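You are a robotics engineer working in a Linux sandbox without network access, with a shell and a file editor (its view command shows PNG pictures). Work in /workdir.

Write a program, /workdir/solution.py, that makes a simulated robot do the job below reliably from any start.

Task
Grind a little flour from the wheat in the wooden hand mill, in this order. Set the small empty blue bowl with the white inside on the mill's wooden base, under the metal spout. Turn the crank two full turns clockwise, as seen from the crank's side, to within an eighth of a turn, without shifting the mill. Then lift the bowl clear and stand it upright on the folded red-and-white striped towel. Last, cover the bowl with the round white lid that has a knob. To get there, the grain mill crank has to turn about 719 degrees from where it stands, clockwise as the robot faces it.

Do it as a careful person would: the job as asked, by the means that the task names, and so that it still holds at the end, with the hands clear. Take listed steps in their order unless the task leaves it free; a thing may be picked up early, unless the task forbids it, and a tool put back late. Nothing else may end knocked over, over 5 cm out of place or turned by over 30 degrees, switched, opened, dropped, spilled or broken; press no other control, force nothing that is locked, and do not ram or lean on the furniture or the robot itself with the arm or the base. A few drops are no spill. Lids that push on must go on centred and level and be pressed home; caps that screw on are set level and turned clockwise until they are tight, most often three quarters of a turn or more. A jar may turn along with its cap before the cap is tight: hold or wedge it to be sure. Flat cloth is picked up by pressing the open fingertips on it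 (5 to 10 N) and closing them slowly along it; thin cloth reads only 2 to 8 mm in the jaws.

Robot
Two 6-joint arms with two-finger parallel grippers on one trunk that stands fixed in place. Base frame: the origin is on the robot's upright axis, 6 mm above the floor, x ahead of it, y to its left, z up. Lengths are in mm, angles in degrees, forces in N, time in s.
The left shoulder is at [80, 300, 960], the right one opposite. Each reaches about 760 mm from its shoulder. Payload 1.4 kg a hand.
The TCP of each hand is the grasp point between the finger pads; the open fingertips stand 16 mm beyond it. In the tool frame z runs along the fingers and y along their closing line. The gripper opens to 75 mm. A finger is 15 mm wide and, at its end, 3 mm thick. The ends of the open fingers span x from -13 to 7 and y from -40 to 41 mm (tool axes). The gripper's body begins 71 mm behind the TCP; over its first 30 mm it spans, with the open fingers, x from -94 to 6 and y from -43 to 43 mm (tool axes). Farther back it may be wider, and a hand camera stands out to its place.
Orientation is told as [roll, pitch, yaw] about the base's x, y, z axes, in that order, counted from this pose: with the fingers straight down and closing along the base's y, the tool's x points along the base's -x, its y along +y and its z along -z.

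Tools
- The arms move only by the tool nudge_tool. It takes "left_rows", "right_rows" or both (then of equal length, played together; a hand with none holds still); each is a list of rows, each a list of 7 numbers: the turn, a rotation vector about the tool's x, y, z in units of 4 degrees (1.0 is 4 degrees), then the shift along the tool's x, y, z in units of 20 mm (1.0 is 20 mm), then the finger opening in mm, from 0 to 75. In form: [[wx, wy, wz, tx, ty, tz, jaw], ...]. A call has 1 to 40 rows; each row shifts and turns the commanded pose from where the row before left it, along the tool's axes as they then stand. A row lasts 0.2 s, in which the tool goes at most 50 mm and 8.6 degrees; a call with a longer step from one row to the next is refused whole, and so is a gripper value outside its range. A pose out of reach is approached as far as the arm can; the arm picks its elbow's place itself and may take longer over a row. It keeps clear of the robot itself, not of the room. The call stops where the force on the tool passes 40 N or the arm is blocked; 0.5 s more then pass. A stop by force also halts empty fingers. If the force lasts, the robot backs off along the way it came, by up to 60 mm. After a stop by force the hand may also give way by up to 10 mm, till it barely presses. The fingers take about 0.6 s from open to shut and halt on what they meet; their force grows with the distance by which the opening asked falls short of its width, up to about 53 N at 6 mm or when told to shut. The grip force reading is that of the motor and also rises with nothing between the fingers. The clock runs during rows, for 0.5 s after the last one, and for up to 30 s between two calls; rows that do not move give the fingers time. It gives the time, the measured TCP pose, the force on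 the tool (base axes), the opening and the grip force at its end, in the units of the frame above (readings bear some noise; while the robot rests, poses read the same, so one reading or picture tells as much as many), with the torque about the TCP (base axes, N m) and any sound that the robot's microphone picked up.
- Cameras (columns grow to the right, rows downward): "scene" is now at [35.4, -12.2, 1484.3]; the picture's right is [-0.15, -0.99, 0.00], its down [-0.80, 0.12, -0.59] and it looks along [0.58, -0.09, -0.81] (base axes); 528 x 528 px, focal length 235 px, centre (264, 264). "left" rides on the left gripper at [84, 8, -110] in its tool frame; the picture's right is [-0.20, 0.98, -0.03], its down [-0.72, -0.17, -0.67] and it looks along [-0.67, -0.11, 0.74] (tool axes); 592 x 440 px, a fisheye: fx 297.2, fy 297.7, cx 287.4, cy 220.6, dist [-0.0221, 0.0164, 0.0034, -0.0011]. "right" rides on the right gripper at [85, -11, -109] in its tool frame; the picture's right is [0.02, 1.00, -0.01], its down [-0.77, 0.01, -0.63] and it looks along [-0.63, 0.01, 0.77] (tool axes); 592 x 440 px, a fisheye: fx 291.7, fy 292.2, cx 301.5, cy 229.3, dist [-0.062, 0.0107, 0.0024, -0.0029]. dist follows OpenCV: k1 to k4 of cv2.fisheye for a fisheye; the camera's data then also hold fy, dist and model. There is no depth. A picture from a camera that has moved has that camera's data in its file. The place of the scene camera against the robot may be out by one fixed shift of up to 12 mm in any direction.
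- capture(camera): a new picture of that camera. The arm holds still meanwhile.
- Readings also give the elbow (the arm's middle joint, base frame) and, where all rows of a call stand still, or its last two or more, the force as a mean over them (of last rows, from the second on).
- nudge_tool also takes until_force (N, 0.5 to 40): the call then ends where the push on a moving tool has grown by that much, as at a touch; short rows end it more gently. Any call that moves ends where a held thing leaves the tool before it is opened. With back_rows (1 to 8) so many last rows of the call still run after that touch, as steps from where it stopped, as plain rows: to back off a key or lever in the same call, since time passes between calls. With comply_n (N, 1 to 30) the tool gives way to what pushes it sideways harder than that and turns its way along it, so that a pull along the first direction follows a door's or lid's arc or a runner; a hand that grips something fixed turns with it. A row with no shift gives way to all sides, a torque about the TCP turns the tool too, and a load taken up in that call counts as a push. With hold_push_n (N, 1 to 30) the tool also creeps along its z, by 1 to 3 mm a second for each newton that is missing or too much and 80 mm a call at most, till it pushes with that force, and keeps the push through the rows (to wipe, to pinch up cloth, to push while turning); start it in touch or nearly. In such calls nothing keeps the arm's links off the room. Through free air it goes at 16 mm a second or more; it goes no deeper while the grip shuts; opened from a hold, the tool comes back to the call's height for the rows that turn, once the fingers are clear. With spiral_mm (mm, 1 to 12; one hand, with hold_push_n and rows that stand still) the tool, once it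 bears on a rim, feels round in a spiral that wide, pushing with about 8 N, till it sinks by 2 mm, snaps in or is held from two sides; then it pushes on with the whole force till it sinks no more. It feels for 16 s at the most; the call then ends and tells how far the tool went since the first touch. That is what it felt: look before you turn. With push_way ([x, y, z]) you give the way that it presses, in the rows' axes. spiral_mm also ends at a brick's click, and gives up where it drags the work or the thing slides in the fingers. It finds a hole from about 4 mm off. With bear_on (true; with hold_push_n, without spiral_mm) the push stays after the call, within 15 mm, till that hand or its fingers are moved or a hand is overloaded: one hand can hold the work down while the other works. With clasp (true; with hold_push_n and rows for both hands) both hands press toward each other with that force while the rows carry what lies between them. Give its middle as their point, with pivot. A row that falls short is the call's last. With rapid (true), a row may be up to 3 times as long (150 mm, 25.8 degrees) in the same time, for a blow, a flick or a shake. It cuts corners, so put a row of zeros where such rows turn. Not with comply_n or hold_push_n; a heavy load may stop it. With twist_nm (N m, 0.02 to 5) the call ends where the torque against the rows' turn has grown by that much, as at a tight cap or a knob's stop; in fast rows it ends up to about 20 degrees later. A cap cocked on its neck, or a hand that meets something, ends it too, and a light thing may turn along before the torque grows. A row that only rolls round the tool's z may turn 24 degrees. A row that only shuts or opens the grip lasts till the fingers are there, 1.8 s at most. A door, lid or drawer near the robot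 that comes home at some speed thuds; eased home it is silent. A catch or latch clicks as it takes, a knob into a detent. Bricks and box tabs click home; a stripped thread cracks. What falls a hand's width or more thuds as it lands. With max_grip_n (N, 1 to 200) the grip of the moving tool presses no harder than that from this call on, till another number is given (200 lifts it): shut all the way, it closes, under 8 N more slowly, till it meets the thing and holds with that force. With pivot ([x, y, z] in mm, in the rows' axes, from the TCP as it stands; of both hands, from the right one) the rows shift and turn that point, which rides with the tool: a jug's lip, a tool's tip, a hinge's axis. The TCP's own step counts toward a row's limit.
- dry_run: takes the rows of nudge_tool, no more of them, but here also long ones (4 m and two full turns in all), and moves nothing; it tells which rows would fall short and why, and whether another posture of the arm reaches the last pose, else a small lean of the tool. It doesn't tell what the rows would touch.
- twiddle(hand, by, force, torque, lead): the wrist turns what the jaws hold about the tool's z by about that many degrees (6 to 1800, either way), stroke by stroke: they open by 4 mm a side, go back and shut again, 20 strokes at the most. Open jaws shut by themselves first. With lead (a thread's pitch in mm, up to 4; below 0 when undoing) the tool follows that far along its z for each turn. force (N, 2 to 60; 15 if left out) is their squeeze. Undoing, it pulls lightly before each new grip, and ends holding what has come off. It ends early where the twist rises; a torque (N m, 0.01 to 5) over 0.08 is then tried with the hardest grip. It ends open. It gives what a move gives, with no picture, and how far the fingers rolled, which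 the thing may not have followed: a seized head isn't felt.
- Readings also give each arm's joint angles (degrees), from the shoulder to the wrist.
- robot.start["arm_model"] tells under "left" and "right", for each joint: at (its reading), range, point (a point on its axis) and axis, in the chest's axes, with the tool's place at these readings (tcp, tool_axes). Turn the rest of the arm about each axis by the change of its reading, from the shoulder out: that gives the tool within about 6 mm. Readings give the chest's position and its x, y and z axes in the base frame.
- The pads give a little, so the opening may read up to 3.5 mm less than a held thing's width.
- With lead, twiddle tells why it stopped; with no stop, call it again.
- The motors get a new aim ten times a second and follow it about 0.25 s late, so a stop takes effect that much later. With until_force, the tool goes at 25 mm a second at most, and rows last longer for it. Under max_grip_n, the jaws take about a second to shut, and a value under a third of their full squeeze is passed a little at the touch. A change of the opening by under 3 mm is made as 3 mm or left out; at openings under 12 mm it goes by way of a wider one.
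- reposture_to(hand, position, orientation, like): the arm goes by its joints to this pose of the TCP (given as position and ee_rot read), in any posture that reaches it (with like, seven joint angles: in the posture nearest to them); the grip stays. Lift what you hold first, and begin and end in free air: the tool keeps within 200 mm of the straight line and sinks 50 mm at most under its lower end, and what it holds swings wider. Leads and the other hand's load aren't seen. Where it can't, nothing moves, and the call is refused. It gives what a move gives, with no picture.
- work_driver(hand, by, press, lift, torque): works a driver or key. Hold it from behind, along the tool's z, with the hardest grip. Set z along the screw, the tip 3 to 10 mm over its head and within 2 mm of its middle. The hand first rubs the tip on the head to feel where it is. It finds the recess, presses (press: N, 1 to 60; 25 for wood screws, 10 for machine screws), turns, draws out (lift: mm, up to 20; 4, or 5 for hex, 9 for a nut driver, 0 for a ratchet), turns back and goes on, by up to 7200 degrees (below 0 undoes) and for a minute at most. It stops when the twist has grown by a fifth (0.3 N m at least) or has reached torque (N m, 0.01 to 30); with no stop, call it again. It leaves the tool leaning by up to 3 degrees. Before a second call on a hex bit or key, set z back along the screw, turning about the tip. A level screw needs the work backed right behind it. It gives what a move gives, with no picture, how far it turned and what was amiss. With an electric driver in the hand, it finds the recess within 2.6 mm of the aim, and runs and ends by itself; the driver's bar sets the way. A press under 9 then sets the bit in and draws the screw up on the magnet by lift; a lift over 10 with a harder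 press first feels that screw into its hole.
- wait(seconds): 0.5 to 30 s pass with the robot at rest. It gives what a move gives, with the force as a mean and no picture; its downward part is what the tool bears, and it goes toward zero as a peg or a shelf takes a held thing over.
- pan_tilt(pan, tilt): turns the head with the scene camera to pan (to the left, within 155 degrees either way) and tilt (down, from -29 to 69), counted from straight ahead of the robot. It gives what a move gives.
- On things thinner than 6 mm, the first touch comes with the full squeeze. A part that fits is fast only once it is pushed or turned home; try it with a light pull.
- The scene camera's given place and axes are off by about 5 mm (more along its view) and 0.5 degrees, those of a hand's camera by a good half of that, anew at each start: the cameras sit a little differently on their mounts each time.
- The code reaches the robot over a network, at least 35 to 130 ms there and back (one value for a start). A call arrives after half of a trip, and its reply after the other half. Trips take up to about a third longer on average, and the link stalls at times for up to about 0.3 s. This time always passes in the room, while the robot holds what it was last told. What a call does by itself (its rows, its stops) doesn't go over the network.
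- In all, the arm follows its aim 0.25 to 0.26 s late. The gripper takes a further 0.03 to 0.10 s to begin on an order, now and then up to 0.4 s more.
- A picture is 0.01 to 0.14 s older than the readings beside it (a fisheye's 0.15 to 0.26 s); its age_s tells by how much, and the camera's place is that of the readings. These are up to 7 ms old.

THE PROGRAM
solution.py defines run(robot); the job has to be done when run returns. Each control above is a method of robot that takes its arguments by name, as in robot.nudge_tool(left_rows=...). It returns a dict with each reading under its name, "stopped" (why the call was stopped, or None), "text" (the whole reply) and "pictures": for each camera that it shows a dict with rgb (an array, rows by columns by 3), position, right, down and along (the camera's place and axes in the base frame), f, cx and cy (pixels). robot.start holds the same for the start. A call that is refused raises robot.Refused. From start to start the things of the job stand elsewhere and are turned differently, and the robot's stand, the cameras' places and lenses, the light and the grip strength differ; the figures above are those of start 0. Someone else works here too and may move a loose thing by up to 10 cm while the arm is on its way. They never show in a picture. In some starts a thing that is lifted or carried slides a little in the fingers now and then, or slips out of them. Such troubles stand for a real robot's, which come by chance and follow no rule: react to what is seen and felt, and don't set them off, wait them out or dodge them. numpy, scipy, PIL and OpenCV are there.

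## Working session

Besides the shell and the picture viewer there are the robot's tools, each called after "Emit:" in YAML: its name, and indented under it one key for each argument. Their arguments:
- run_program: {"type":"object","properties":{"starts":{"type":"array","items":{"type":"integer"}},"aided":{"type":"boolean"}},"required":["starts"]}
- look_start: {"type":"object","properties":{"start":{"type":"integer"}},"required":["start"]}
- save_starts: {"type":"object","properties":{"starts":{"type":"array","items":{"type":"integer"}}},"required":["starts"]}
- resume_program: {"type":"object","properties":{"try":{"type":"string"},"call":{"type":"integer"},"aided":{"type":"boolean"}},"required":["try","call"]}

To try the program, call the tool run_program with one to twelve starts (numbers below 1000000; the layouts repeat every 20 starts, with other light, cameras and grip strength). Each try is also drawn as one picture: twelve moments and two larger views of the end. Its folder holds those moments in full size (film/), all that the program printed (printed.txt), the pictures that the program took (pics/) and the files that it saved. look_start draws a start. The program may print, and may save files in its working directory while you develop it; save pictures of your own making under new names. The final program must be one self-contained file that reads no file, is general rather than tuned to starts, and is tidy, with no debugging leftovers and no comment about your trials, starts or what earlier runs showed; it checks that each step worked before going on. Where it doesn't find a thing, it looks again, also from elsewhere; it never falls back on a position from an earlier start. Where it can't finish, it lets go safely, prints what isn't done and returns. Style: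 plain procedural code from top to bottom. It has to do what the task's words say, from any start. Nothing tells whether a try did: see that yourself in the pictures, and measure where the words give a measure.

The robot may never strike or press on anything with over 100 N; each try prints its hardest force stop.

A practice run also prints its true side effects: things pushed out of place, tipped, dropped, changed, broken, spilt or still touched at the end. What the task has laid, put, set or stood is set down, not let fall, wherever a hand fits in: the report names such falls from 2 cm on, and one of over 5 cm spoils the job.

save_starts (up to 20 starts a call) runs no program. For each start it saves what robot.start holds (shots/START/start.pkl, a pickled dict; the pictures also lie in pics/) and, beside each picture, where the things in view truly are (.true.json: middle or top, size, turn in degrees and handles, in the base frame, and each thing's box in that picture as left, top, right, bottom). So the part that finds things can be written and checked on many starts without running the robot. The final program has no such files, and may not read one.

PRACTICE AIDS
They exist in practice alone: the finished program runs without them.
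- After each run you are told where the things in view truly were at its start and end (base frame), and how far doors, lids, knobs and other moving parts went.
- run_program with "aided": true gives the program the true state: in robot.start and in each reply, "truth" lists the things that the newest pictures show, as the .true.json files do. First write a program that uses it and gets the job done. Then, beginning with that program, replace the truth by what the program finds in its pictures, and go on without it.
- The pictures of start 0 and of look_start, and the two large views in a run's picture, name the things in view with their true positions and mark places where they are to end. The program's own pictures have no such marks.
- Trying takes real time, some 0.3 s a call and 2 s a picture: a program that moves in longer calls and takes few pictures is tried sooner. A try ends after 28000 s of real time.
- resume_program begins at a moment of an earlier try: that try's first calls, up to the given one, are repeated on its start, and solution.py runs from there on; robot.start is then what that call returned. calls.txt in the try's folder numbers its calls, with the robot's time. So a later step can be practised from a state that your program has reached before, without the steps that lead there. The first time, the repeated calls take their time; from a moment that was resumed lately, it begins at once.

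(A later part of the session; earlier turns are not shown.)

```bash
cd /workdir && cat src/b2_find.py
```

```text
# ---------------------------------------------------------------- matching shapes to pictures

def outline(job, name, eye, spacing=6):
    """Short lines (line, end, xyz) that run round a thing's parts where the eye can see their
    outlines, and for each the colour of its part."""
    around = turn("z", np.arange(5, 360, 10))[:, :, 0]
    lines, colours = [], []
    for colour, origin, axes, core, profile in PARTS[name]:
        if colour is None:
            continue
        rings = [around * radius + np.sign(around) * [*core, 0] + height * UP
                 for height, radius in profile]
        rays = point_of(job, name, origin + np.vstack(rings) @ axes.T) - eye
        sight = rays.mean(axis=0)
        right = np.cross(sight, UP)
        plane = rays @ np.transpose([right, np.cross(unit(sight), right)]) / (rays @ sight)[:, None]
        hull = cv2.convexHull(plane.astype(np.float32), returnPoints=False)
        corners = rays[np.append(hull, hull[0])]
        way = length(sight) * np.append(0, length(np.diff(unit(corners), axis=0)).cumsum())
        steps = np.linspace(0, way[-1], int(way[-1] / spacing) + 6)
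        loop = eye + np.column_stack([np.interp(steps, way, column) for column in corners.T])
        lines += zip(loop[:-1], loop[1:])
        colours += [colour] * (len(loop) - 1)
    lines = np.array(lines)
    between = lines[:, 0] + np.linspace(0.05, 1, 50)[:, None, None] ** 2 * (eye - lines[:, 0])
    in_sight = distance_to(job, job.things, between).min(axis=0) > -0.7
    return lines[in_sight], np.array(colours)[in_sight]


def agreement(view, lines, colours):
    """How well each of the lines (trial, line, end, xyz) lies on an edge of its colour."""
    ends = project(view, lines)
    middle = (ends[:, :, 0] + ends[:, :, 1]) / 2
    x, y = np.moveaxis(unit(ends[:, :, 1] - ends[:, :, 0]), -1, 0)
    edge = sample(view.soft_edges, middle)
    inward = (1.2 * view.blur + 0.5) * np.stack([-y, x], axis=-1)
    inside, outside = (sample(view.soft_colours, middle + way) for way in (inward, -inward))
    contrast = np.einsum("tlc,lc->tl", (inside - outside)[..., :3], colours)
    return (edge[..., 0] * (x * x - y * y) + edge[..., 1] * 2 * x * y
            + inside[..., 3] * outside[..., 3] * contrast / np.hypot(1.5, contrast))


def displaced(points, pivot, moves):
    """The points after each of the moves: a shift, and a rotation vector about the pivot."""
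    turned = (points - pivot).reshape(-1, 3) @ rotation(-moves[:, 3:])
    return (turned + pivot + moves[:, None, :3]).reshape(len(moves), *points.shape)


def fit(job, view, names, shifts, turns=(0, 0, 0), about=None):
    """Moves the named things together to where their outlines lie on the picture's edges.

    They may be off by about shifts along the base's axes, and by turns about the axes of the
    pose 'about' or of the first of them. Gives the mean agreement of the outlines in the picture.
    """
    pivot, frame = about or job.things[names[0]]
    freedom = block_diag(np.diag(shifts), np.diag(turns) @ frame.T)
    doubt = np.hypot(max(shifts), 1.5 * max(turns)) / length(job.things[names[0]][0] - view.eye)
    rounds = [(1500, np.inf)]
    moved = np.zeros(6)
    for blur in np.geomspace(np.clip(0.35 * doubt * view.focal[0], 1.5, 14), 0.9, 5):
        lines, colours = map(np.concatenate, zip(*[outline(job, name, view.eye) for name in names]))
        if len(lines) == 0:
            return 0.0
        ends = project(view, lines)
        shown = sample(view.clear, ends).min(axis=1)
        across = unit(ends[:, 1] - ends[:, 0])[:, ::-1] * [1, -1] * shown[:, None]
        nudged = project(view, displaced(lines[:, 0], pivot, freedom / 10))
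        slopes = 10 * ((nudged - ends[:, 0]) * across).sum(axis=2) / blur
        stiffness = slopes @ slopes.T / (shown.sum() + 1)
        focus(view, blur)
        best = np.zeros(6)
        for count, reach in rounds + [(70, 0.6), (70, 0.4), (70, 0.25)]:
            wide = np.isinf(reach)
            scatter = np.linalg.inv(stiffness / reach ** 2 + (1 if wide else 3) * np.eye(6))
            trials = job.random.multivariate_normal(best, scatter, count) * freedom.any(axis=1)
            trials[0] = best
            scores = agreement(view, displaced(lines, pivot, trials @ freedom), colours).sum(axis=1)
            order = np.argsort(length(moved + trials) ** 2 - scores)
            best = trials[order[:1 if wide else 6]].mean(axis=0)
        rounds = []
        moved += best
        way, spin = np.split(best @ freedom, 2)
        for name in names:
            position, axes = job.things[name]
            job.things[name] = compose((pivot + way, rotation(spin)), (position - pivot, axes))
    return scores.max() / max(shown.sum(), 30)


def recognise(job, view, names, least, shifts, turns=(0, 0, 0), about=None):
    """Fits things, more widely while they agree poorly. Below the least agreement, they stay."""
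    known = job.things
    best, best_things = least, known
    for widening in (1, 1.5, 2.2):
        job.things = dict(known)
        quality = fit(job, view, names, *widening * np.array([shifts, turns]), about)
        if quality > best:
            best, best_things = quality, job.things
        if best > 0.6:
            break
    job.things = best_things
    return best_things is not known


# ---------------------------------------------------------------- finding things

def looks_right(job, view, name, moves=np.zeros((1, 6)), leeway=1.0):
    """Whether a thing's top has its colours in the picture, after each of the moves."""
    centre, radius = PATCH[name]
    spiral = turn("z", 137.5 * np.arange(60))[:, :, 0] * np.sqrt(np.arange(60) / 60)[:, None]
    spots = point_of(job, name, centre + radius / leeway * spiral)
    colours = sample(view.lab, project(view, displaced(spots, job.things[name][0], moves)))
    (light, red, yellow), spread = colours.mean(axis=1).T, colours.std(axis=1).T
    if name == "mill":
        return (yellow > 5) & (red > -6 - 0.4 * yellow)
    if name == "towel":
        return (red > 6) & (yellow < red + 18) & (spread[0] > 8) & (spread[1] > 5)
    white = (light > 45) & (np.hypot(red, yellow) < 21) & (spread[2] < 7 * leeway)
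    return white & (spread[0] > 3) if name == "lid" else white


def search(job, view, name, heights):
    """The likeliest poses of a thing anywhere on the counter, its foot at one of the heights."""
    headings = {"mill": range(-30, 61, 15), "towel": range(-90, 90, 15)}.get(name, [0])
    far, bearing = np.transpose(list(product(range(330, 1100, 14), np.arange(-90, 70, 1.2))))
    places = far[:, None] * turn("z", bearing)[:, :, 0]
    focus(view, 3)
    hits = []
    for height, heading in product(heights, headings):
        below_eye = view.eye * FLAT + height * UP
        job.things[name] = ahead, axes = below_eye + [650, 0, 0], turn("z", heading)
        moves = np.hstack([below_eye + places - ahead, bearing[:, None] * UP])
        moves = moves[looks_right(job, view, name, moves, 1.3)]
        if len(moves):
            lines, colours = outline(SimpleNamespace(things={name: (ahead, axes)}, scale=job.scale),
                                     name, view.eye, 14)
            scores = agreement(view, displaced(lines, ahead, moves), colours).mean(axis=1)
            hits += [(scores[k], ahead + moves[k, :3], turn("z", heading + moves[k, 5]))
                     for k in np.argsort(-scores)[:80]]
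    hits.sort(key=itemgetter(0), reverse=True)
    poses = []
    while hits and len(poses) < 5:
        poses.append(hits[0][1:])
        hits = [hit for hit in hits if length(hit[1] - poses[-1][0]) > 40]
    return poses


def rest(job, view, name):
    """Slides a thing along its line of sight until it stands on whatever lies beneath it."""
    position, axes = job.things[name]
    supports = {"bowl": ["mill", "towel"], "lid": ["bowl", "mill", "towel"]}.get(name, [])
    for support in [*filter(job.things.get, supports), None]:
        height = job.counter if support is None else point_of(job, support, TOP[support] * UP)[2]
        foot = view.eye + (position - view.eye) * (height - view.eye[2]) / (position - view.eye)[2]
        if support is None or distance_to(job, [support], foot - 4 * UP) < 0:
            job.things[name] = foot, axes
            return


def best_of(job, view, name, poses, searched=True):
    """Fits a thing from each of the poses. Gives the best (agreement, pose)."""
    measured = "crank" in job.things
    others = job.things.keys() - {name}
    turns = (0, 0, 6 if name in ("mill", "towel") else 0)
    results = [(0.0, None)]
    for pose in poses:
        job.things[name] = pose
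        quality = fit(job, view, [name], (10, 10, 4 if measured else 12), turns)
        if measured:
            rest(job, view, name)
            quality = fit(job, view, [name], (3, 3, 0), turns)
        free = distance_to(job, others & {"lid"}, point_of(job, name, 8 * UP)) > 5
        if not searched or free and looks_right(job, view, name)[0]:
            results.append((quality, job.things[name]))
    return max(results, key=itemgetter(0))


def find(job, view, name, strictness):
    """Finds a thing in a scene picture, rather where it is expected than anywhere else."""
    enough = strictness * PLAINLY_SEEN[name]
    known = dict(job.things)
    quality, pose = best_of(job, view, name, [known[name]] if name in known else [], False)
    if quality < enough:
        heights = job.counter + np.array([0, 60] if name == "lid" else [0])
        anywhere = best_of(job, view, name, search(job, view, name, heights))
        quality, pose = max((1.25 * quality, pose), anywhere, key=itemgetter(0))
    job.things = known
    if quality >= enough:
        job.things[name] = pose
    return quality >= enough


def measure_workplace(job, view, strictness):
    """Finds the mill anew, and by its apparent size the scale and the counter's height."""
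    above_floor = view.eye[2] - FLOOR
    heights = view.eye[2] + COUNTER_HEIGHT - above_floor / np.linspace(0.92, 1.08, 6)
    quality, pose = best_of(job, view, "mill", search(job, view, "mill", heights))
    job.things = {}
    if quality < strictness * PLAINLY_SEEN["mill"]:
        return False
    job.scale = above_floor / (COUNTER_HEIGHT + view.eye[2] - pose[0][2])
    job.things["mill"] = view.eye + job.scale * (pose[0] - view.eye), pose[1]
    job.counter = job.things["mill"][0][2]
    return True


def see_crank(job, view, least, doubt):
    """Measures the crank's angle, which may be off by about doubt. False if it isn't seen."""
    set_crank(job, job.crank)
    seen = recognise(job, view, ["crank"], least, (1, 1, 1), (doubt, 0, 0))
    set_crank(job, crank_angle(job, point_of(job, "crank", [0, -CRANK_RADIUS, 0])))
    return seen


def find_all(job, view, strictness):
    """Finds the things in a scene picture. A bowl that the lid hides keeps its noted place."""
    if not (job.things or measure_workplace(job, view, strictness)):
        return False
    if not (find(job, view, "mill", strictness)
            and (see_crank(job, view, 0.6, 8) or see_crank(job, view, 0.5 * strictness, 60))
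            and find(job, view, "lid", strictness)):
        return False
    if "bowl" in job.things:
        above = job.things["lid"][0] - job.things["bowl"][0]
        if length(above * FLAT) < 45 and above[2] > 30:
            return True
    return find(job, view, "bowl", strictness) and find(job, view, "towel", strictness)
```

```bash
cd /workdir && cat src/a_head.py src/b_see.py
```

```text
"""Grinds flour in the hand mill, then stands the bowl on the towel and covers it.

Lengths are in mm and angles in degrees. A pose is a pair (position, axes). The things
are described at a nominal size; the size of this workplace is measured on the mill.
"""
from itertools import product
from operator import itemgetter
from types import SimpleNamespace

import cv2
import numpy as np
from scipy.linalg import block_diag
from scipy.spatial.transform import Rotation

UP = np.array([0.0, 0.0, 1.0])
FLAT = np.array([1.0, 1.0, 0.0])
FINGERS_DOWN = np.diag([-1.0, 1.0, -1.0])

# The arms. Joints: swing, shoulder, elbow, wrist pitch, wrist yaw, roll.
ARM_BASE = {"left": np.array([60.0, 300.0, 960.0]), "right": np.array([60.0, -300.0, 960.0])}
SHOULDER_OUT, UPPER_ARM, FOREARM, ELBOW_BEND, WRIST_LINK = 20.0, 264.0, 252.2, 13.76, 74.0
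WRIST_TO_TCP = np.array([43.9, 0.0, 166.4])
JOINT_LOW = np.array([-140.0, -87.0, 24.0, -87.0, -87.0, -110.0])
JOINT_HIGH = np.array([140.0, 117.0, 174.0, 87.0, 87.0, 110.0])
MODEL_DOUBT = [8, 8, 8, 1, 1, 1, 2, 2, 2]  # of an arm's base (x, y, z) and of its joint readings

# Balls (x, y, z, radius) in the tool frame that cover one shut finger and the hand's body.
FINGER_BALLS = np.array([[-8, 1, 12, 5], [3, 1, 12, 5], [-22, 4, -10, 7], [0, 4, -10, 7],
                         [-40, 10, -35, 12], [-5, 10, -35, 12],
                         [-75, 14, -58, 15], [-40, 14, -58, 15], [-6, 14, -58, 15]], float)
BODY_BALLS = np.array([[-75, -28, -85, 20], [-75, 28, -85, 20], [-12, -28, -85, 20],
                       [-12, 28, -85, 20], [-44, 0, -115, 33], [-44, 0, -160, 35],
                       [35, 0, -116, 10]], float)

# How a part stands out from what lies around it, as weights on the change of L, a and b.
WOOD, BLACK, BROWN = (0.01, 0.05, 0.06), (-0.05, 0.0, -0.06), (-0.02, 0.08, 0.0)
RED, BLUE, WHITE, PLAIN = (0.0, 0.07, 0.0), (0.0, 0.03, -0.1), (0.06, 0.0, 0.03), (0.0, 0.0, 0.0)

# The things, as convex parts: (colour, origin, axes, core, profile). A part's section is the
# rectangle of half sizes 'core' grown by a radius; its profile lists (height, radius) along its z.
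# The mill's frame lies on the counter below the spout, x along the axle and away from the crank.
# The crank's frame lies on the axle, with the handle's middle on its -y axis.
STANDING = np.eye(3)
LYING = Rotation.from_euler("y", -90, degrees=True).as_matrix()
SLOPING = Rotation.from_euler("x", 69, degrees=True).as_matrix()
PARTS = {
    "mill": [(WOOD, (0, -60, 0), STANDING, (45.7, 85.9),
              [(0, 39), (5, 44.7), (18.4, 44.7), (23.4, 41)]),
             (None, (0, -120, 0), STANDING, (36, 26), [(23, 28), (40, 19), (113, 19)]),
             (BLACK, (0, -120, 0), STANDING, (43.2, 28.6), [(113.1, 21), (120, 21)]),
             (WOOD, (0, -120, 0), STANDING, (43.2, 28.6), [(120, 21), (183.5, 21)]),
             (BLACK, (0, -120, 0), STANDING, (43.2, 28.6), [(183.5, 21), (190.6, 21)]),
             (WOOD, (0, -120, 0), STANDING, (43.2, 28.6), [(190.6, 21), (197.7, 21)]),
             (WOOD, (0, -105, 0), STANDING, (0, 0), [(200, 22), (260.6, 60.5)]),
             (BLACK, (0, -120, 149), LYING, (0, 0), [(64, 23.7), (65.7, 23.7)]),
             (PLAIN, (0, -10.7, 128.6), SLOPING, (16.3, 7.4), [(0, 0.5), (66, 0.5)])],
    "crank": [(BROWN, (0, -75, 0), LYING, (0, 0),
               [(-37, 6.6), (-14, 12.2), (4, 13), (18, 12.6), (28, 7.4)]),
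              (BLACK, (0, -37.5, 0), LYING, (0, 37.5), [(-44.5, 8.2), (-39.3, 8.2)])],
    "towel": [(RED, (0, 0, 0), STANDING, (76.5, 71.5), [(3, 6), (8, 6), (12, 3)])],
    "bowl": [(BLUE, (0, 0, 0), STANDING, (0, 0),
              [(0, 29), (20, 48.3), (30, 52.4), (40, 55.5), (50, 58)]),
             (WHITE, (0, 0, 0), STANDING, (0, 0), [(50, 54.5)])],
    "lid": [(WHITE, (0, 0, 0), STANDING, (0, 0), [(5.7, 67.4), (10.8, 67.4), (19.4, 20)]),
            (WHITE, (0, 0, 0), STANDING, (0, 0), [(10.8, 67.4), (19.4, 20)]),
            (PLAIN, (0, 0, 0), STANDING, (0, 0), [(0, 60.7), (5.7, 60.7)]),
            (PLAIN, (0, 0, 0), STANDING, (0, 0), [(25.4, 7.7), (35.7, 15.6)]),
            (PLAIN, (0, 0, 0), STANDING, (0, 0), [(35.7, 15.6), (44, 12.5)])],
}
COUNTER_HEIGHT, FLOOR = 916.0, -6.0
CRANK_CENTRE, CRANK_RADIUS = (-122.0, -120.0, 149.0), 75.0
BOWL_WALL, BOWL_FLARE, KNOB_HEIGHT = 53.0, 13.0, 35.0

# A disc (centre, radius) on top of each thing, by whose colours it is told from the others,
# and the agreement that its outline reaches when it is plainly seen by the scene camera.
PATCH = {"mill": ((0, -105, 262), 45), "towel": ((0, 0, 14), 55),
         "bowl": ((0, 0, 49), 45), "lid": ((0, 0, 13), 55)}
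PLAINLY_SEEN = {"mill": 0.6, "towel": 0.85, "bowl": 0.9, "lid": 1.1}

# The supports: how high a load stands on each, and how far from its middle it may stand.
TOP = {"mill": 24.5, "towel": 10.0, "bowl": 50.0}
LEEWAY = {"mill": 16.0, "towel": 24.0, "bowl": 7.5}

# The grips: opening beforehand, force, widths that tell of a hold, places in the tool frame.
OPENING = {"bowl": 42.0, "lid": 66.0, "crank": 64.0}
SQUEEZE = {"bowl": 35.0, "lid": 35.0, "crank": 12.0}
GRIP_WIDTH = {"bowl": (1.2, 18.0), "lid": (18.0, 40.0), "crank": (17.0, 37.0)}
KNOB_IN_HAND, HANDLE_IN_HAND = np.array([-4.0, 0.0, 2.0]), np.array([-8.0, 0.0, -2.0])

# Where the hand stops to look, from afar and from near by, as (back, aside, up): on its way
# to grip a thing (None), or to set it on a support.
STAND_OFFS = {None: [(60, 0, 95), (15, 0, 50)], "mill": [(40, 50, 28), (0, 10, 20)],
              "towel": [(70, 0, 38), (35, 0, 28)], "bowl": [(35, 0, 55), (0, 0, 30)]}
RETREAT = (30, 0, 62)


# ---------------------------------------------------------------- geometry

def turn(axis, angle):
    """Rotation matrices about a coordinate axis."""
    vector = np.multiply.outer(angle, np.eye(3)["xyz".index(axis)])
    return Rotation.from_rotvec(vector, degrees=True).as_matrix()


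def rotation(vector):
    return Rotation.from_rotvec(vector, degrees=True).as_matrix()


def rotation_vector(axes):
    return Rotation.from_matrix(axes).as_rotvec(degrees=True)


def length(vectors):
    return np.linalg.norm(vectors, axis=-1)


def unit(vectors):
    return vectors / (length(vectors)[..., None] + 1e-9)


def lean_of(axes):
    """How far the z axis leans from the upright."""
    return np.degrees(np.arccos(np.clip(axes[..., 2, 2], -1, 1)))


def compose(frame, pose):
    """A pose that is given in a frame, in the base frame."""
    return frame[0] + frame[1] @ pose[0], frame[1] @ pose[1]


def relative(frame, pose):
    """A pose as seen from a frame."""
    return (pose[0] - frame[0]) @ frame[1], frame[1].T @ pose[1]


def point_of(job, name, local):
    """Where a point of a thing's nominal shape lies in the base frame."""
    position, axes = job.things[name]
    return position + job.scale * np.asarray(local, float) @ axes.T


def set_crank(job, angle):
    """Notes the crank's angle, counted clockwise from where it points away from the spout."""
    job.crank = angle
    job.things["crank"] = (point_of(job, "mill", CRANK_CENTRE),
                           job.things["mill"][1] @ turn("x", angle))


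def crank_angle(job, handle):
    """The angle, nearest to the noted one, at which the crank points toward a handle position."""
    _, y, z = (handle - point_of(job, "mill", CRANK_CENTRE)) @ job.things["mill"][1]
    return job.crank + (np.degrees(np.arctan2(-z, -y)) - job.crank + 180) % 360 - 180


def distance_to(job, names, points):
    """How far points lie outside the named things; negative within one."""
    least = np.full(points.shape[:-1], np.inf)
    for name in names:
        position, axes = job.things[name]
        nominal = (points - position) @ axes / job.scale
        for _, origin, part_axes, core, profile in PARTS[name]:
            x, y, z = np.moveaxis((nominal - origin) @ part_axes, -1, 0)
            x, y = np.abs(x) - core[0], np.abs(y) - core[1]
            heights, radii = np.transpose(profile)
            side = corner_distance(x, y) - np.interp(z, heights, radii)
            end = np.maximum(heights[0] - z, z - heights[-1])
            least = np.minimum(least, corner_distance(side, end))
    return job.scale * least


def corner_distance(first, second):
    """The signed distance from a square corner, given those from its two faces."""
    return (np.hypot(np.maximum(first, 0), np.maximum(second, 0))
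            + np.minimum(np.maximum(first, second), 0))


def forward(base, joints):
    """TCP positions, tool axes, and the shoulder, elbow and two wrist points."""
    q = np.atleast_2d(joints)
    swing = turn("z", q[:, 0])
    pitch = q[:, 1:4].sum(axis=1)
    points = [base + SHOULDER_OUT * swing[:, :, 0]]
    for link, angle in ((UPPER_ARM, q[:, 1]), (FOREARM, q[:, 1] + q[:, 2] - ELBOW_BEND),
                        (WRIST_LINK, pitch)):
        angle = np.radians(angle)[:, None]
        points.append(points[-1] + link * (swing[:, :, 0] * np.sin(angle) + UP * np.cos(angle)))
    axes = swing @ turn("y", pitch - 180) @ turn("x", -q[:, 4]) @ FINGERS_DOWN @ turn("z", q[:, 5])
    return points[-1] + axes @ WRIST_TO_TCP, axes, points


def inverse(base, position, axes):
    """Joint angles for tool poses; out of reach, the elbow comes out beyond its limit."""
    position = np.atleast_2d(position)
    axes = np.broadcast_to(axes, (len(position), 3, 3))
    wrist = position - axes @ WRIST_TO_TCP - base
    swing = np.arctan2(wrist[:, 1], wrist[:, 0])
    local = turn("z", -np.degrees(swing)) @ axes
    pitch = np.arctan2(local[:, 0, 2], local[:, 2, 2]) % (2 * np.pi)
    yaw = np.arcsin(np.clip(-local[:, 1, 2], -1, 1))
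    roll = np.arctan2(local[:, 1, 0], local[:, 1, 1])
    out = length(wrist * FLAT) - SHOULDER_OUT - WRIST_LINK * np.sin(pitch)
    high = wrist[:, 2] - WRIST_LINK * np.cos(pitch)
    cosine = (out ** 2 + high ** 2 - UPPER_ARM ** 2 - FOREARM ** 2) / (2 * UPPER_ARM * FOREARM)
    bend = np.arccos(np.clip(cosine, -1, 1))
    shoulder = np.arctan2(out, high) - np.arctan2(FOREARM * np.sin(bend),
                                                  UPPER_ARM + FOREARM * np.cos(bend))
    elbow = bend + np.radians(ELBOW_BEND)
    return np.degrees(np.stack([swing, shoulder, elbow, pitch - shoulder - elbow, yaw, roll], -1))


def slack(joints):
    """How far the joints stay from their nearest limit."""
    return np.minimum(joints - JOINT_LOW, JOINT_HIGH - joints).min(axis=-1)


# ---------------------------------------------------------------- cameras

def project(view, points):
    """Pixel coordinates of points in the base frame."""
    x, y, z = np.moveaxis((points - view.eye) @ view.axes, -1, 0)
    if view.dist is None:
        gain = 1 / np.maximum(z, 1e-3)
    else:
        off_axis = np.hypot(x, y) + 1e-9
        angle = np.arctan2(off_axis, z)
        gain = angle * np.polyval(view.dist, np.minimum(angle, 1.4) ** 2) / off_axis
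    return view.centre + view.focal * np.stack([x * gain, y * gain], axis=-1)


def sample(image, pixels):
    """Values of an image at rows of pixels; zero outside it."""
    return cv2.remap(image, pixels.astype(np.float32), None, cv2.INTER_LINEAR)


def blurred(image, width):
    return cv2.GaussianBlur(image, (0, 0), width)


def view_of(picture, covers=()):
    """A picture's camera, colours and edges; 'clear' is zero where convex covers hide the room."""
    axes = np.column_stack([picture["right"], picture["down"], picture["along"]])
    view = SimpleNamespace(
        eye=np.array(picture["position"], float), axes=Rotation.from_matrix(axes).as_matrix(),
        focal=np.array([picture["f"], picture.get("fy", picture["f"])]),
        centre=np.array([picture["cx"], picture["cy"]]) - 0.5, dist=None,
        lab=cv2.cvtColor(picture["rgb"].astype(np.float32) / 255, cv2.COLOR_RGB2Lab),
        clear=np.ones(picture["rgb"].shape[:2], np.float32))
    if picture.get("model") == "fisheye":
        view.dist = [*picture["dist"][::-1], 1.0]
        rows, columns = np.indices(view.clear.shape)
        view.clear[np.hypot(columns - view.centre[0], rows - view.centre[1]) > view.focal[0]] = 0
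    for corners in covers:
        hull = cv2.convexHull(project(view, corners).clip(-2000, 2000).astype(np.int32))
        cv2.fillConvexPoly(view.clear, hull, 0)
        cv2.polylines(view.clear, [hull], True, 0, 9)
    view.edges = edge_field(view)
    return view


def edge_field(view):
    """For each pixel, an edge's doubled direction, weighted by how it stands out locally."""
    colours = blurred(view.lab * np.float32([1, 1.5, 1.5]), 0.7)
    across, down = (cv2.Scharr(colours, -1, *order, scale=1 / 32) for order in ((1, 0), (0, 1)))
    doubled = ((down - 1j * across) ** 2).sum(axis=2)
    strength = np.sqrt(np.abs(doubled)) + 1e-3
    local = 0.3 * strength + 0.7 * blurred(strength, 3) + 1.5
    field = view.clear * doubled / strength / local
    return np.dstack([field.real, field.imag]).astype(np.float32)


def focus(view, blur):
    """Sets by about how many pixels a line may miss an edge and still agree with it."""
    view.blur = float(blur)
    view.soft_edges = ((blurred(view.edges, blur) - blurred(view.edges, 2 * blur + 4))
                       * (0.7 + 0.28 * view.blur))
    view.soft_colours = np.dstack([blurred(view.lab, blur), view.clear])


def scene_view(job):
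    return view_of(job.robot.capture(camera="scene")["pictures"]["scene"])


def hand_view(job, arm):
    """A view of the hand's camera, without the parts of the picture that the gripper hides."""
    job.reply = job.robot.wait(seconds=0.5)
    picture = job.robot.capture(camera=arm.name)["pictures"][arm.name]
    position, axes = read = read_pose(job, arm)
    half = job.reply[arm.name + "_width"] / 2
    sections = ((17, (-13, 8), (-1, 4)), (-50, (-90, 12), (-1, 29)), (-66, (-90, 12), (-1, 29)))
    finger = np.array([[x, half + y, z] for z, xs, ys in sections for x in xs for y in ys])
    body = list(product((-94, 10), (-70, 0, 70), (-58, -95, -150)))
    covers = [position + part @ axes.T for part in (finger, finger * [1, -1, 1], body)]
    view = view_of(picture, covers)
    view.eye, view.axes = compose(tool_pose(job, arm), relative(read, (view.eye, view.axes)))
    return view
```

```bash
cd /workdir && cat src/c_move.py; ls runs; cat dev/first.py; cat dev/finds.py
```

```text
# ---------------------------------------------------------------- where the arms are

def read_pose(job, arm):
    """The pose of a hand as its motors read it."""
    axes = Rotation.from_euler("xyz", job.reply[arm.name + "_ee_rot"], degrees=True).as_matrix()
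    return np.array(job.reply[arm.name + "_position"], float), axes @ FINGERS_DOWN


def posture(job, arm):
    """An arm's joint angles, corrected by what its camera has shown."""
    return inverse(ARM_BASE[arm.name], *read_pose(job, arm))[0] + arm.bias


def tool_pose(job, arm):
    positions, axes, _ = forward(arm.base, posture(job, arm))
    return positions[0], axes[0]


def load_pose(job, arm):
    return compose(tool_pose(job, arm), relative(arm.grasp, (np.zeros(3), STANDING)))


def calibrate(job, arm, position, axes):
    """Changes an arm's model as little as it takes to put the tool where it is seen to be."""
    steps = np.vstack([np.zeros(9), np.diag(MODEL_DOUBT) / 100])
    for _ in range(3):
        positions, frames, _ = forward(arm.base + steps[:, :3], posture(job, arm) + steps[:, 3:])
        misses = np.hstack([position - positions, rotation_vector(axes @ frames.mT)])
        change = misses[0] @ np.linalg.pinv(misses[0] - misses) @ steps
        arm.base, arm.bias = arm.base + change[:3], arm.bias + change[3:]


def look(job, arm, target, doubt):
    """Corrects an arm's grasp, its model and the target's place by the hand's camera.

    The hand may be off by about doubt. False unless load and target are where they should be.
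    """
    view, tool = hand_view(job, arm), tool_pose(job, arm)
    if arm.load:
        job.things[arm.load] = load_pose(job, arm)
        if not recognise(job, view, [arm.load], 0.3, (4, 4, 4), (5, 5, 5), tool):
            return False
        arm.grasp = relative(job.things[arm.load], tool)
    known = dict(job.things)
    names = [target] + [name for name in known if name not in (target, arm.load)]
    skew = 1.2 if arm.bias.any() else 3
    if not recognise(job, view, names, 0.3, [doubt] * 3, [skew] * 3, tool):
        return False
    seen_tool = compose(known[target], relative(job.things[target], tool))
    view.eye, view.axes = compose(seen_tool, relative(tool, (view.eye, view.axes)))
    job.things = known
    if arm.load:
        job.things[arm.load] = compose(seen_tool, relative(tool, known[arm.load]))
    if target == "crank":
        see_crank(job, view, 0.25, 5)
    elif not recognise(job, view, [target], 0.28 if arm.load else 0.42, (4, 4, 2)):
        return False
    calibrate(job, arm, *seen_tool)
    return True


# ---------------------------------------------------------------- keeping clear

def arm_balls(job, arm, joints, jaw):
    """Centres (posture, ball, xyz) and radii of balls that cover the arm, hand and load."""
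    position, axes, (shoulder, elbow, wrist, hand_root) = forward(arm.base, joints)
    finger = FINGER_BALLS + [0, jaw / 2, 0, 0]
    balls = [*finger, *finger * [1, -1, 1, 1], *BODY_BALLS, [*arm.lens, 17]]
    if arm.load and jaw == 0:
        around = turn("z", np.arange(0, 360, 30))[:, :, 0]
        for (height, radius), way in product(PARTS[arm.load][0][-1], around):
            point = job.scale * (radius * way + height * UP)
            balls.append([*(point - arm.grasp[0]) @ arm.grasp[1], 0])
    balls = np.array(balls)
    motor = hand_root - 60 * (axes @ turn("z", -np.atleast_2d(joints)[:, 5]))[:, :, 0]
    links = [(shoulder + 2 * elbow) / 3, elbow, (2 * elbow + wrist) / 3, (elbow + 2 * wrist) / 3,
             wrist, motor]
    centres = np.hstack([position[:, None] + balls[:, :3] @ axes.mT, np.stack(links, axis=1)])
    return centres, np.append(balls[:, 3], [42.0] * len(links))


def clearance(job, arm, joints, jaw, leave_out):
    """For each posture, the least gap to the counter, the things on it and the other hand."""
    centres, radii = arm_balls(job, arm, joints, jaw)
    position, axes = tool_pose(job, job.arms[arm is job.arms[0]])
    gaps = [centres[..., 2] - job.counter, length(centres - position + axes @ [25, 0, 75]) - 105,
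            distance_to(job, job.things.keys() - {leave_out}, centres)]
    return (np.min(gaps, axis=0) - radii).min(axis=1)


def awkwardness(job, arm, positions, axes, name):
    """A cost for each tool pose at a thing; 1000 or more where it is out of reach or collides."""
    joints = inverse(arm.base, positions, axes)
    room = slack(joints - arm.bias)
    gap = clearance(job, arm, joints, OPENING[name], name)
    return (1000.0 * ((room < 0) | (gap < 0)) + 0.025 * np.maximum(18 - room, 0) ** 2
            + 0.08 * np.maximum(14 - gap, 0) ** 2 + (joints[:, 4:] ** 2).sum(axis=1) / 1500)


# ---------------------------------------------------------------- moving

def play(job, arm, path, **options):
    """Sends an arm through postures, one to a row. False if it stopped on the way."""
    as_read = np.vstack([posture(job, arm), path]) - arm.bias
    positions, axes, _ = forward(ARM_BASE[arm.name], as_read)
    turns = rotation_vector(axes[:-1].mT @ axes[1:])
    shifts = np.einsum("nji,nj->ni", axes[:-1], np.diff(positions, axis=0))
    rows = np.column_stack([turns / 4, shifts / 20, np.full(len(turns), arm.jaw)]).round(5).tolist()
    for first in range(0, len(rows), 40):
        options[arm.name + "_rows"] = rows[first:first + 40]
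        try:
            job.reply = job.robot.nudge_tool(**options)
            trouble = job.reply["stopped"]
        except job.robot.Refused as refusal:
            trouble = refusal
        if trouble:
            print(f"The {arm.name} arm stopped: {trouble}")
            return False
    return True


def glide(job, arm, position, axes, step=10):
    """Moves a hand along a straight line, by at most step in a row."""
    start, start_axes = tool_pose(job, arm)
    swing = rotation_vector(start_axes.T @ axes)
    count = int(max(length(position - start) / step, length(swing) / 6)) + 1
    part = np.arange(1, count + 1)[:, None] / count
    return play(job, arm, inverse(arm.base, start + part * (position - start),
                                  start_axes @ rotation(part * swing)))


def shift(job, arm, way, step=10):
    position, axes = tool_pose(job, arm)
    return glide(job, arm, position + way, axes, step)


def trim(job, arm, position, within, sag=0):
    """Makes up for how far friction leaves the hand off a position. It may lie low by sag."""
    for attempt in range(4):
        short = position - tool_pose(job, arm)[0]
        short[2] -= np.clip(short[2], 0, sag)
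        if attempt == 3 or length(short) < within:
            return length(short) < within + 8
        if not shift(job, arm, unit(short) * min(0.7 * length(short), 12), 4):
            return False


def set_jaw(job, arm, opening, force=200):
    """Opens or shuts the fingers where the hand stands."""
    arm.jaw = opening
    play(job, arm, [posture(job, arm)] * 3, max_grip_n=force)


def joint_path(arm, corners):
    """Postures, one to a row, along straight lines in joint space."""
    path = []
    for start, end in zip(corners[:-1], corners[1:]):
        positions, axes, _ = forward(arm.base, np.linspace(start, end, 9))
        way = 8 * length(np.diff(positions, axis=0)).max()
        swing = 8 * length(rotation_vector(axes[:-1].mT @ axes[1:])).max()
        count = int(max(way / 22, swing / 6, np.abs(end - start).max() / 6)) + 1
        path.append(np.linspace(start, end, count + 1)[1:])
    return np.vstack(path)


def travel(job, arm, end):
    """Takes an arm to a posture by a way that keeps clear, and keeps its load level."""
    limits = JOINT_LOW + arm.bias, JOINT_HIGH + arm.bias
    start, end = ends = np.vstack([posture(job, arm), np.clip(end, *limits)])
    end_positions, end_axes, _ = forward(arm.base, ends)
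    margin = 24 if arm.load else 50
    at_ends = clearance(job, arm, ends, arm.jaw, arm.load) - 2
    ways = []
    for attempt in range(150):
        corners = [start, end]
        if attempt:
            parts = job.random.uniform([[0], [0.5]], [[0.5], [1]])
            via, via_axes, _ = forward(arm.base, start + parts * (end - start))
            inward = unit((arm.base - via) * FLAT)
            lift, draw, side = job.random.uniform(0, 15 + attempt, (3, 2, 1))
            via += lift * UP + draw * inward + (side - side.mean()) * np.cross(UP, inward)
            corners[1:1] = np.clip(inverse(arm.base, via, via_axes), *limits)
        path = joint_path(arm, corners)
        positions, axes, _ = forward(arm.base, path)
        needed = (at_ends + 0.15 * length(positions[:, None] - end_positions)).min(axis=1)
        gaps = clearance(job, arm, path, arm.jaw, arm.load)
        lack = max(*np.minimum(needed, margin) - gaps, 0)
        if arm.load:
            lean = lean_of(axes @ end_axes[0].T)
            lack += max(lean.max() - lean[-1] - 8, 0)
        ways.append((len(path) + 4 * lack, path))
        if lack == 0:
            break
    return play(job, arm, min(ways, key=itemgetter(0))[1])


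def raise_hands(job):
    """Lifts both hands from beside the counter to above its height, close to the robot."""
    for arm in job.arms:
        position, axes = tool_pose(job, arm)
        glide(job, arm, arm.base + 215 * unit((position - arm.base) * FLAT) + 75 * UP, axes, 25)


def park(job, arm, sights, rank):
    """Folds an arm up where it hides little of the given points from the scene camera."""
    postures = np.array([[swing, *fold, 0, 0] for swing in range(-45, 46, 15)
                         for fold in ((-45, 120, 60), (-60, 135, 25), (-68, 150, 0))], float)
    centres, radii = arm_balls(job, arm, postures, 75)
    offsets = centres - job.eye
    angles = np.arccos(np.clip(unit(offsets) @ unit(sights - job.eye).T, -1, 1))
    free = np.degrees(angles.min(axis=2) - radii / length(offsets)).min(axis=1)
    outward = np.sign(arm.base[1]) * postures[:, 0]
    merit = (np.minimum(free, 16) - 0.03 * np.abs(outward - 15)
             - np.maximum(50 - clearance(job, arm, postures, 75, None), 0))
    chosen = postures[np.argsort(-merit)[rank]]
    if np.abs(chosen - posture(job, arm)).max() > 8:
        travel(job, arm, chosen)


002_start0
003_start0
004_start0
005_start0
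006_start0
007_start0
008_start1
008_start12
008_start3
009_start0
009_start1
009_start12
009_start19
010_start22
010_start23
010_start24
010_start25
010_start26
010_start27
010_start28
010_start29
010_start30
010_start31
010_start33
010_start34
011_start32
011_start35
011_start36
011_start37
011_start38
011_start39
011_start40
011_start47
011_start49
011_start50
012_start52
012_start58
013_start107
013_start109
013_start115
013_start116
013_start117
013_start119
014_start1200
014_start2301
014_start3402
014_start4503
014_start5604
014_start6705
014_start7806
exec(open('dev/lib.py').read())
import json
def picture(f):
    p=json.load(open(f[:-4]+'.json')); p['rgb']=cv2.imread(f)[...,::-1].copy(); return p
_b=best_of
def best_of(job,view,name,poses,searched=True):
    r=[_b(job,view,name,[p],searched) for p in poses]
    print('  ',name,searched,[(round(float(q),2),(p if P is None else P)[0].round().tolist()) for (q,P),p in zip(r,poses)])
    return max(r+[(0.0,None)],key=itemgetter(0))
job=SimpleNamespace(things={},crank=0.,scale=1.,counter=910.,random=np.random.default_rng(0)); T=[]
for k,f in enumerate(sorted(glob.glob(f'runs/{sys.argv[1]}/pics/*scene.png'))[1:1+int(sys.argv[2])]):
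    v=view_of(picture(f)); print(f,find_all(job,v,1-.1*k),job.scale,job.crank); T.append(draw(job,v))
sheet(T,2,1,'dev/t.jpg')
exec(open('dev/lib.py').read())
import geo
_b=best_of; Q={}
def best_of(job,view,name,poses,searched=True):
    r=[_b(job,view,name,[p],searched) for p in poses]+[(0.0,None)]; b=max(r,key=itemgetter(0))
    if searched: Q[name]=(b[0],max([q for q,P in r if P is None or length(np.cross(unit(P[0]-view.eye),b[1][0]-view.eye))>30]),[x is b for x in r].index(True))
    return b
_f=fit
def fit(job,view,names,*a):
    q=_f(job,view,names,*a)
    if names==['crank']: Q['crank']=max(q,Q.get('crank',0))
    return q
for I in map(int,sys.argv[1:]):
    st=pickle.load(open(f'shots/{I}/start.pkl','rb')); v=view_of(st['pictures']['scene']); T=geo.truth(I); z=T['prep bowl']['foot_top_z'][0]; Q.clear()
    job=SimpleNamespace(things={},crank=0.,scale=1.,counter=910.,random=np.random.default_rng(0)); ok=find_all(job,v,1)
    e={n:length(job.things[n][0]-true_pose(T,n,(z+6)/916,z)[0]) if n in job.things and NAMES[n] in T else -1 for n in NAMES}
    print(I,'ok' if ok else 'FAIL','WRONG' if max(e.values())>28 else '',f's{100*(job.scale-(z+6)/916):+.1f} c{job.crank:.0f} {Q.get("crank",0):.2f}',*[f'{n[0]} {Q[n][0]:.2f}/{Q[n][1]:.2f}#{Q[n][2]} {e[n]:.0f}' for n in NAMES if n in Q],flush=True)
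```

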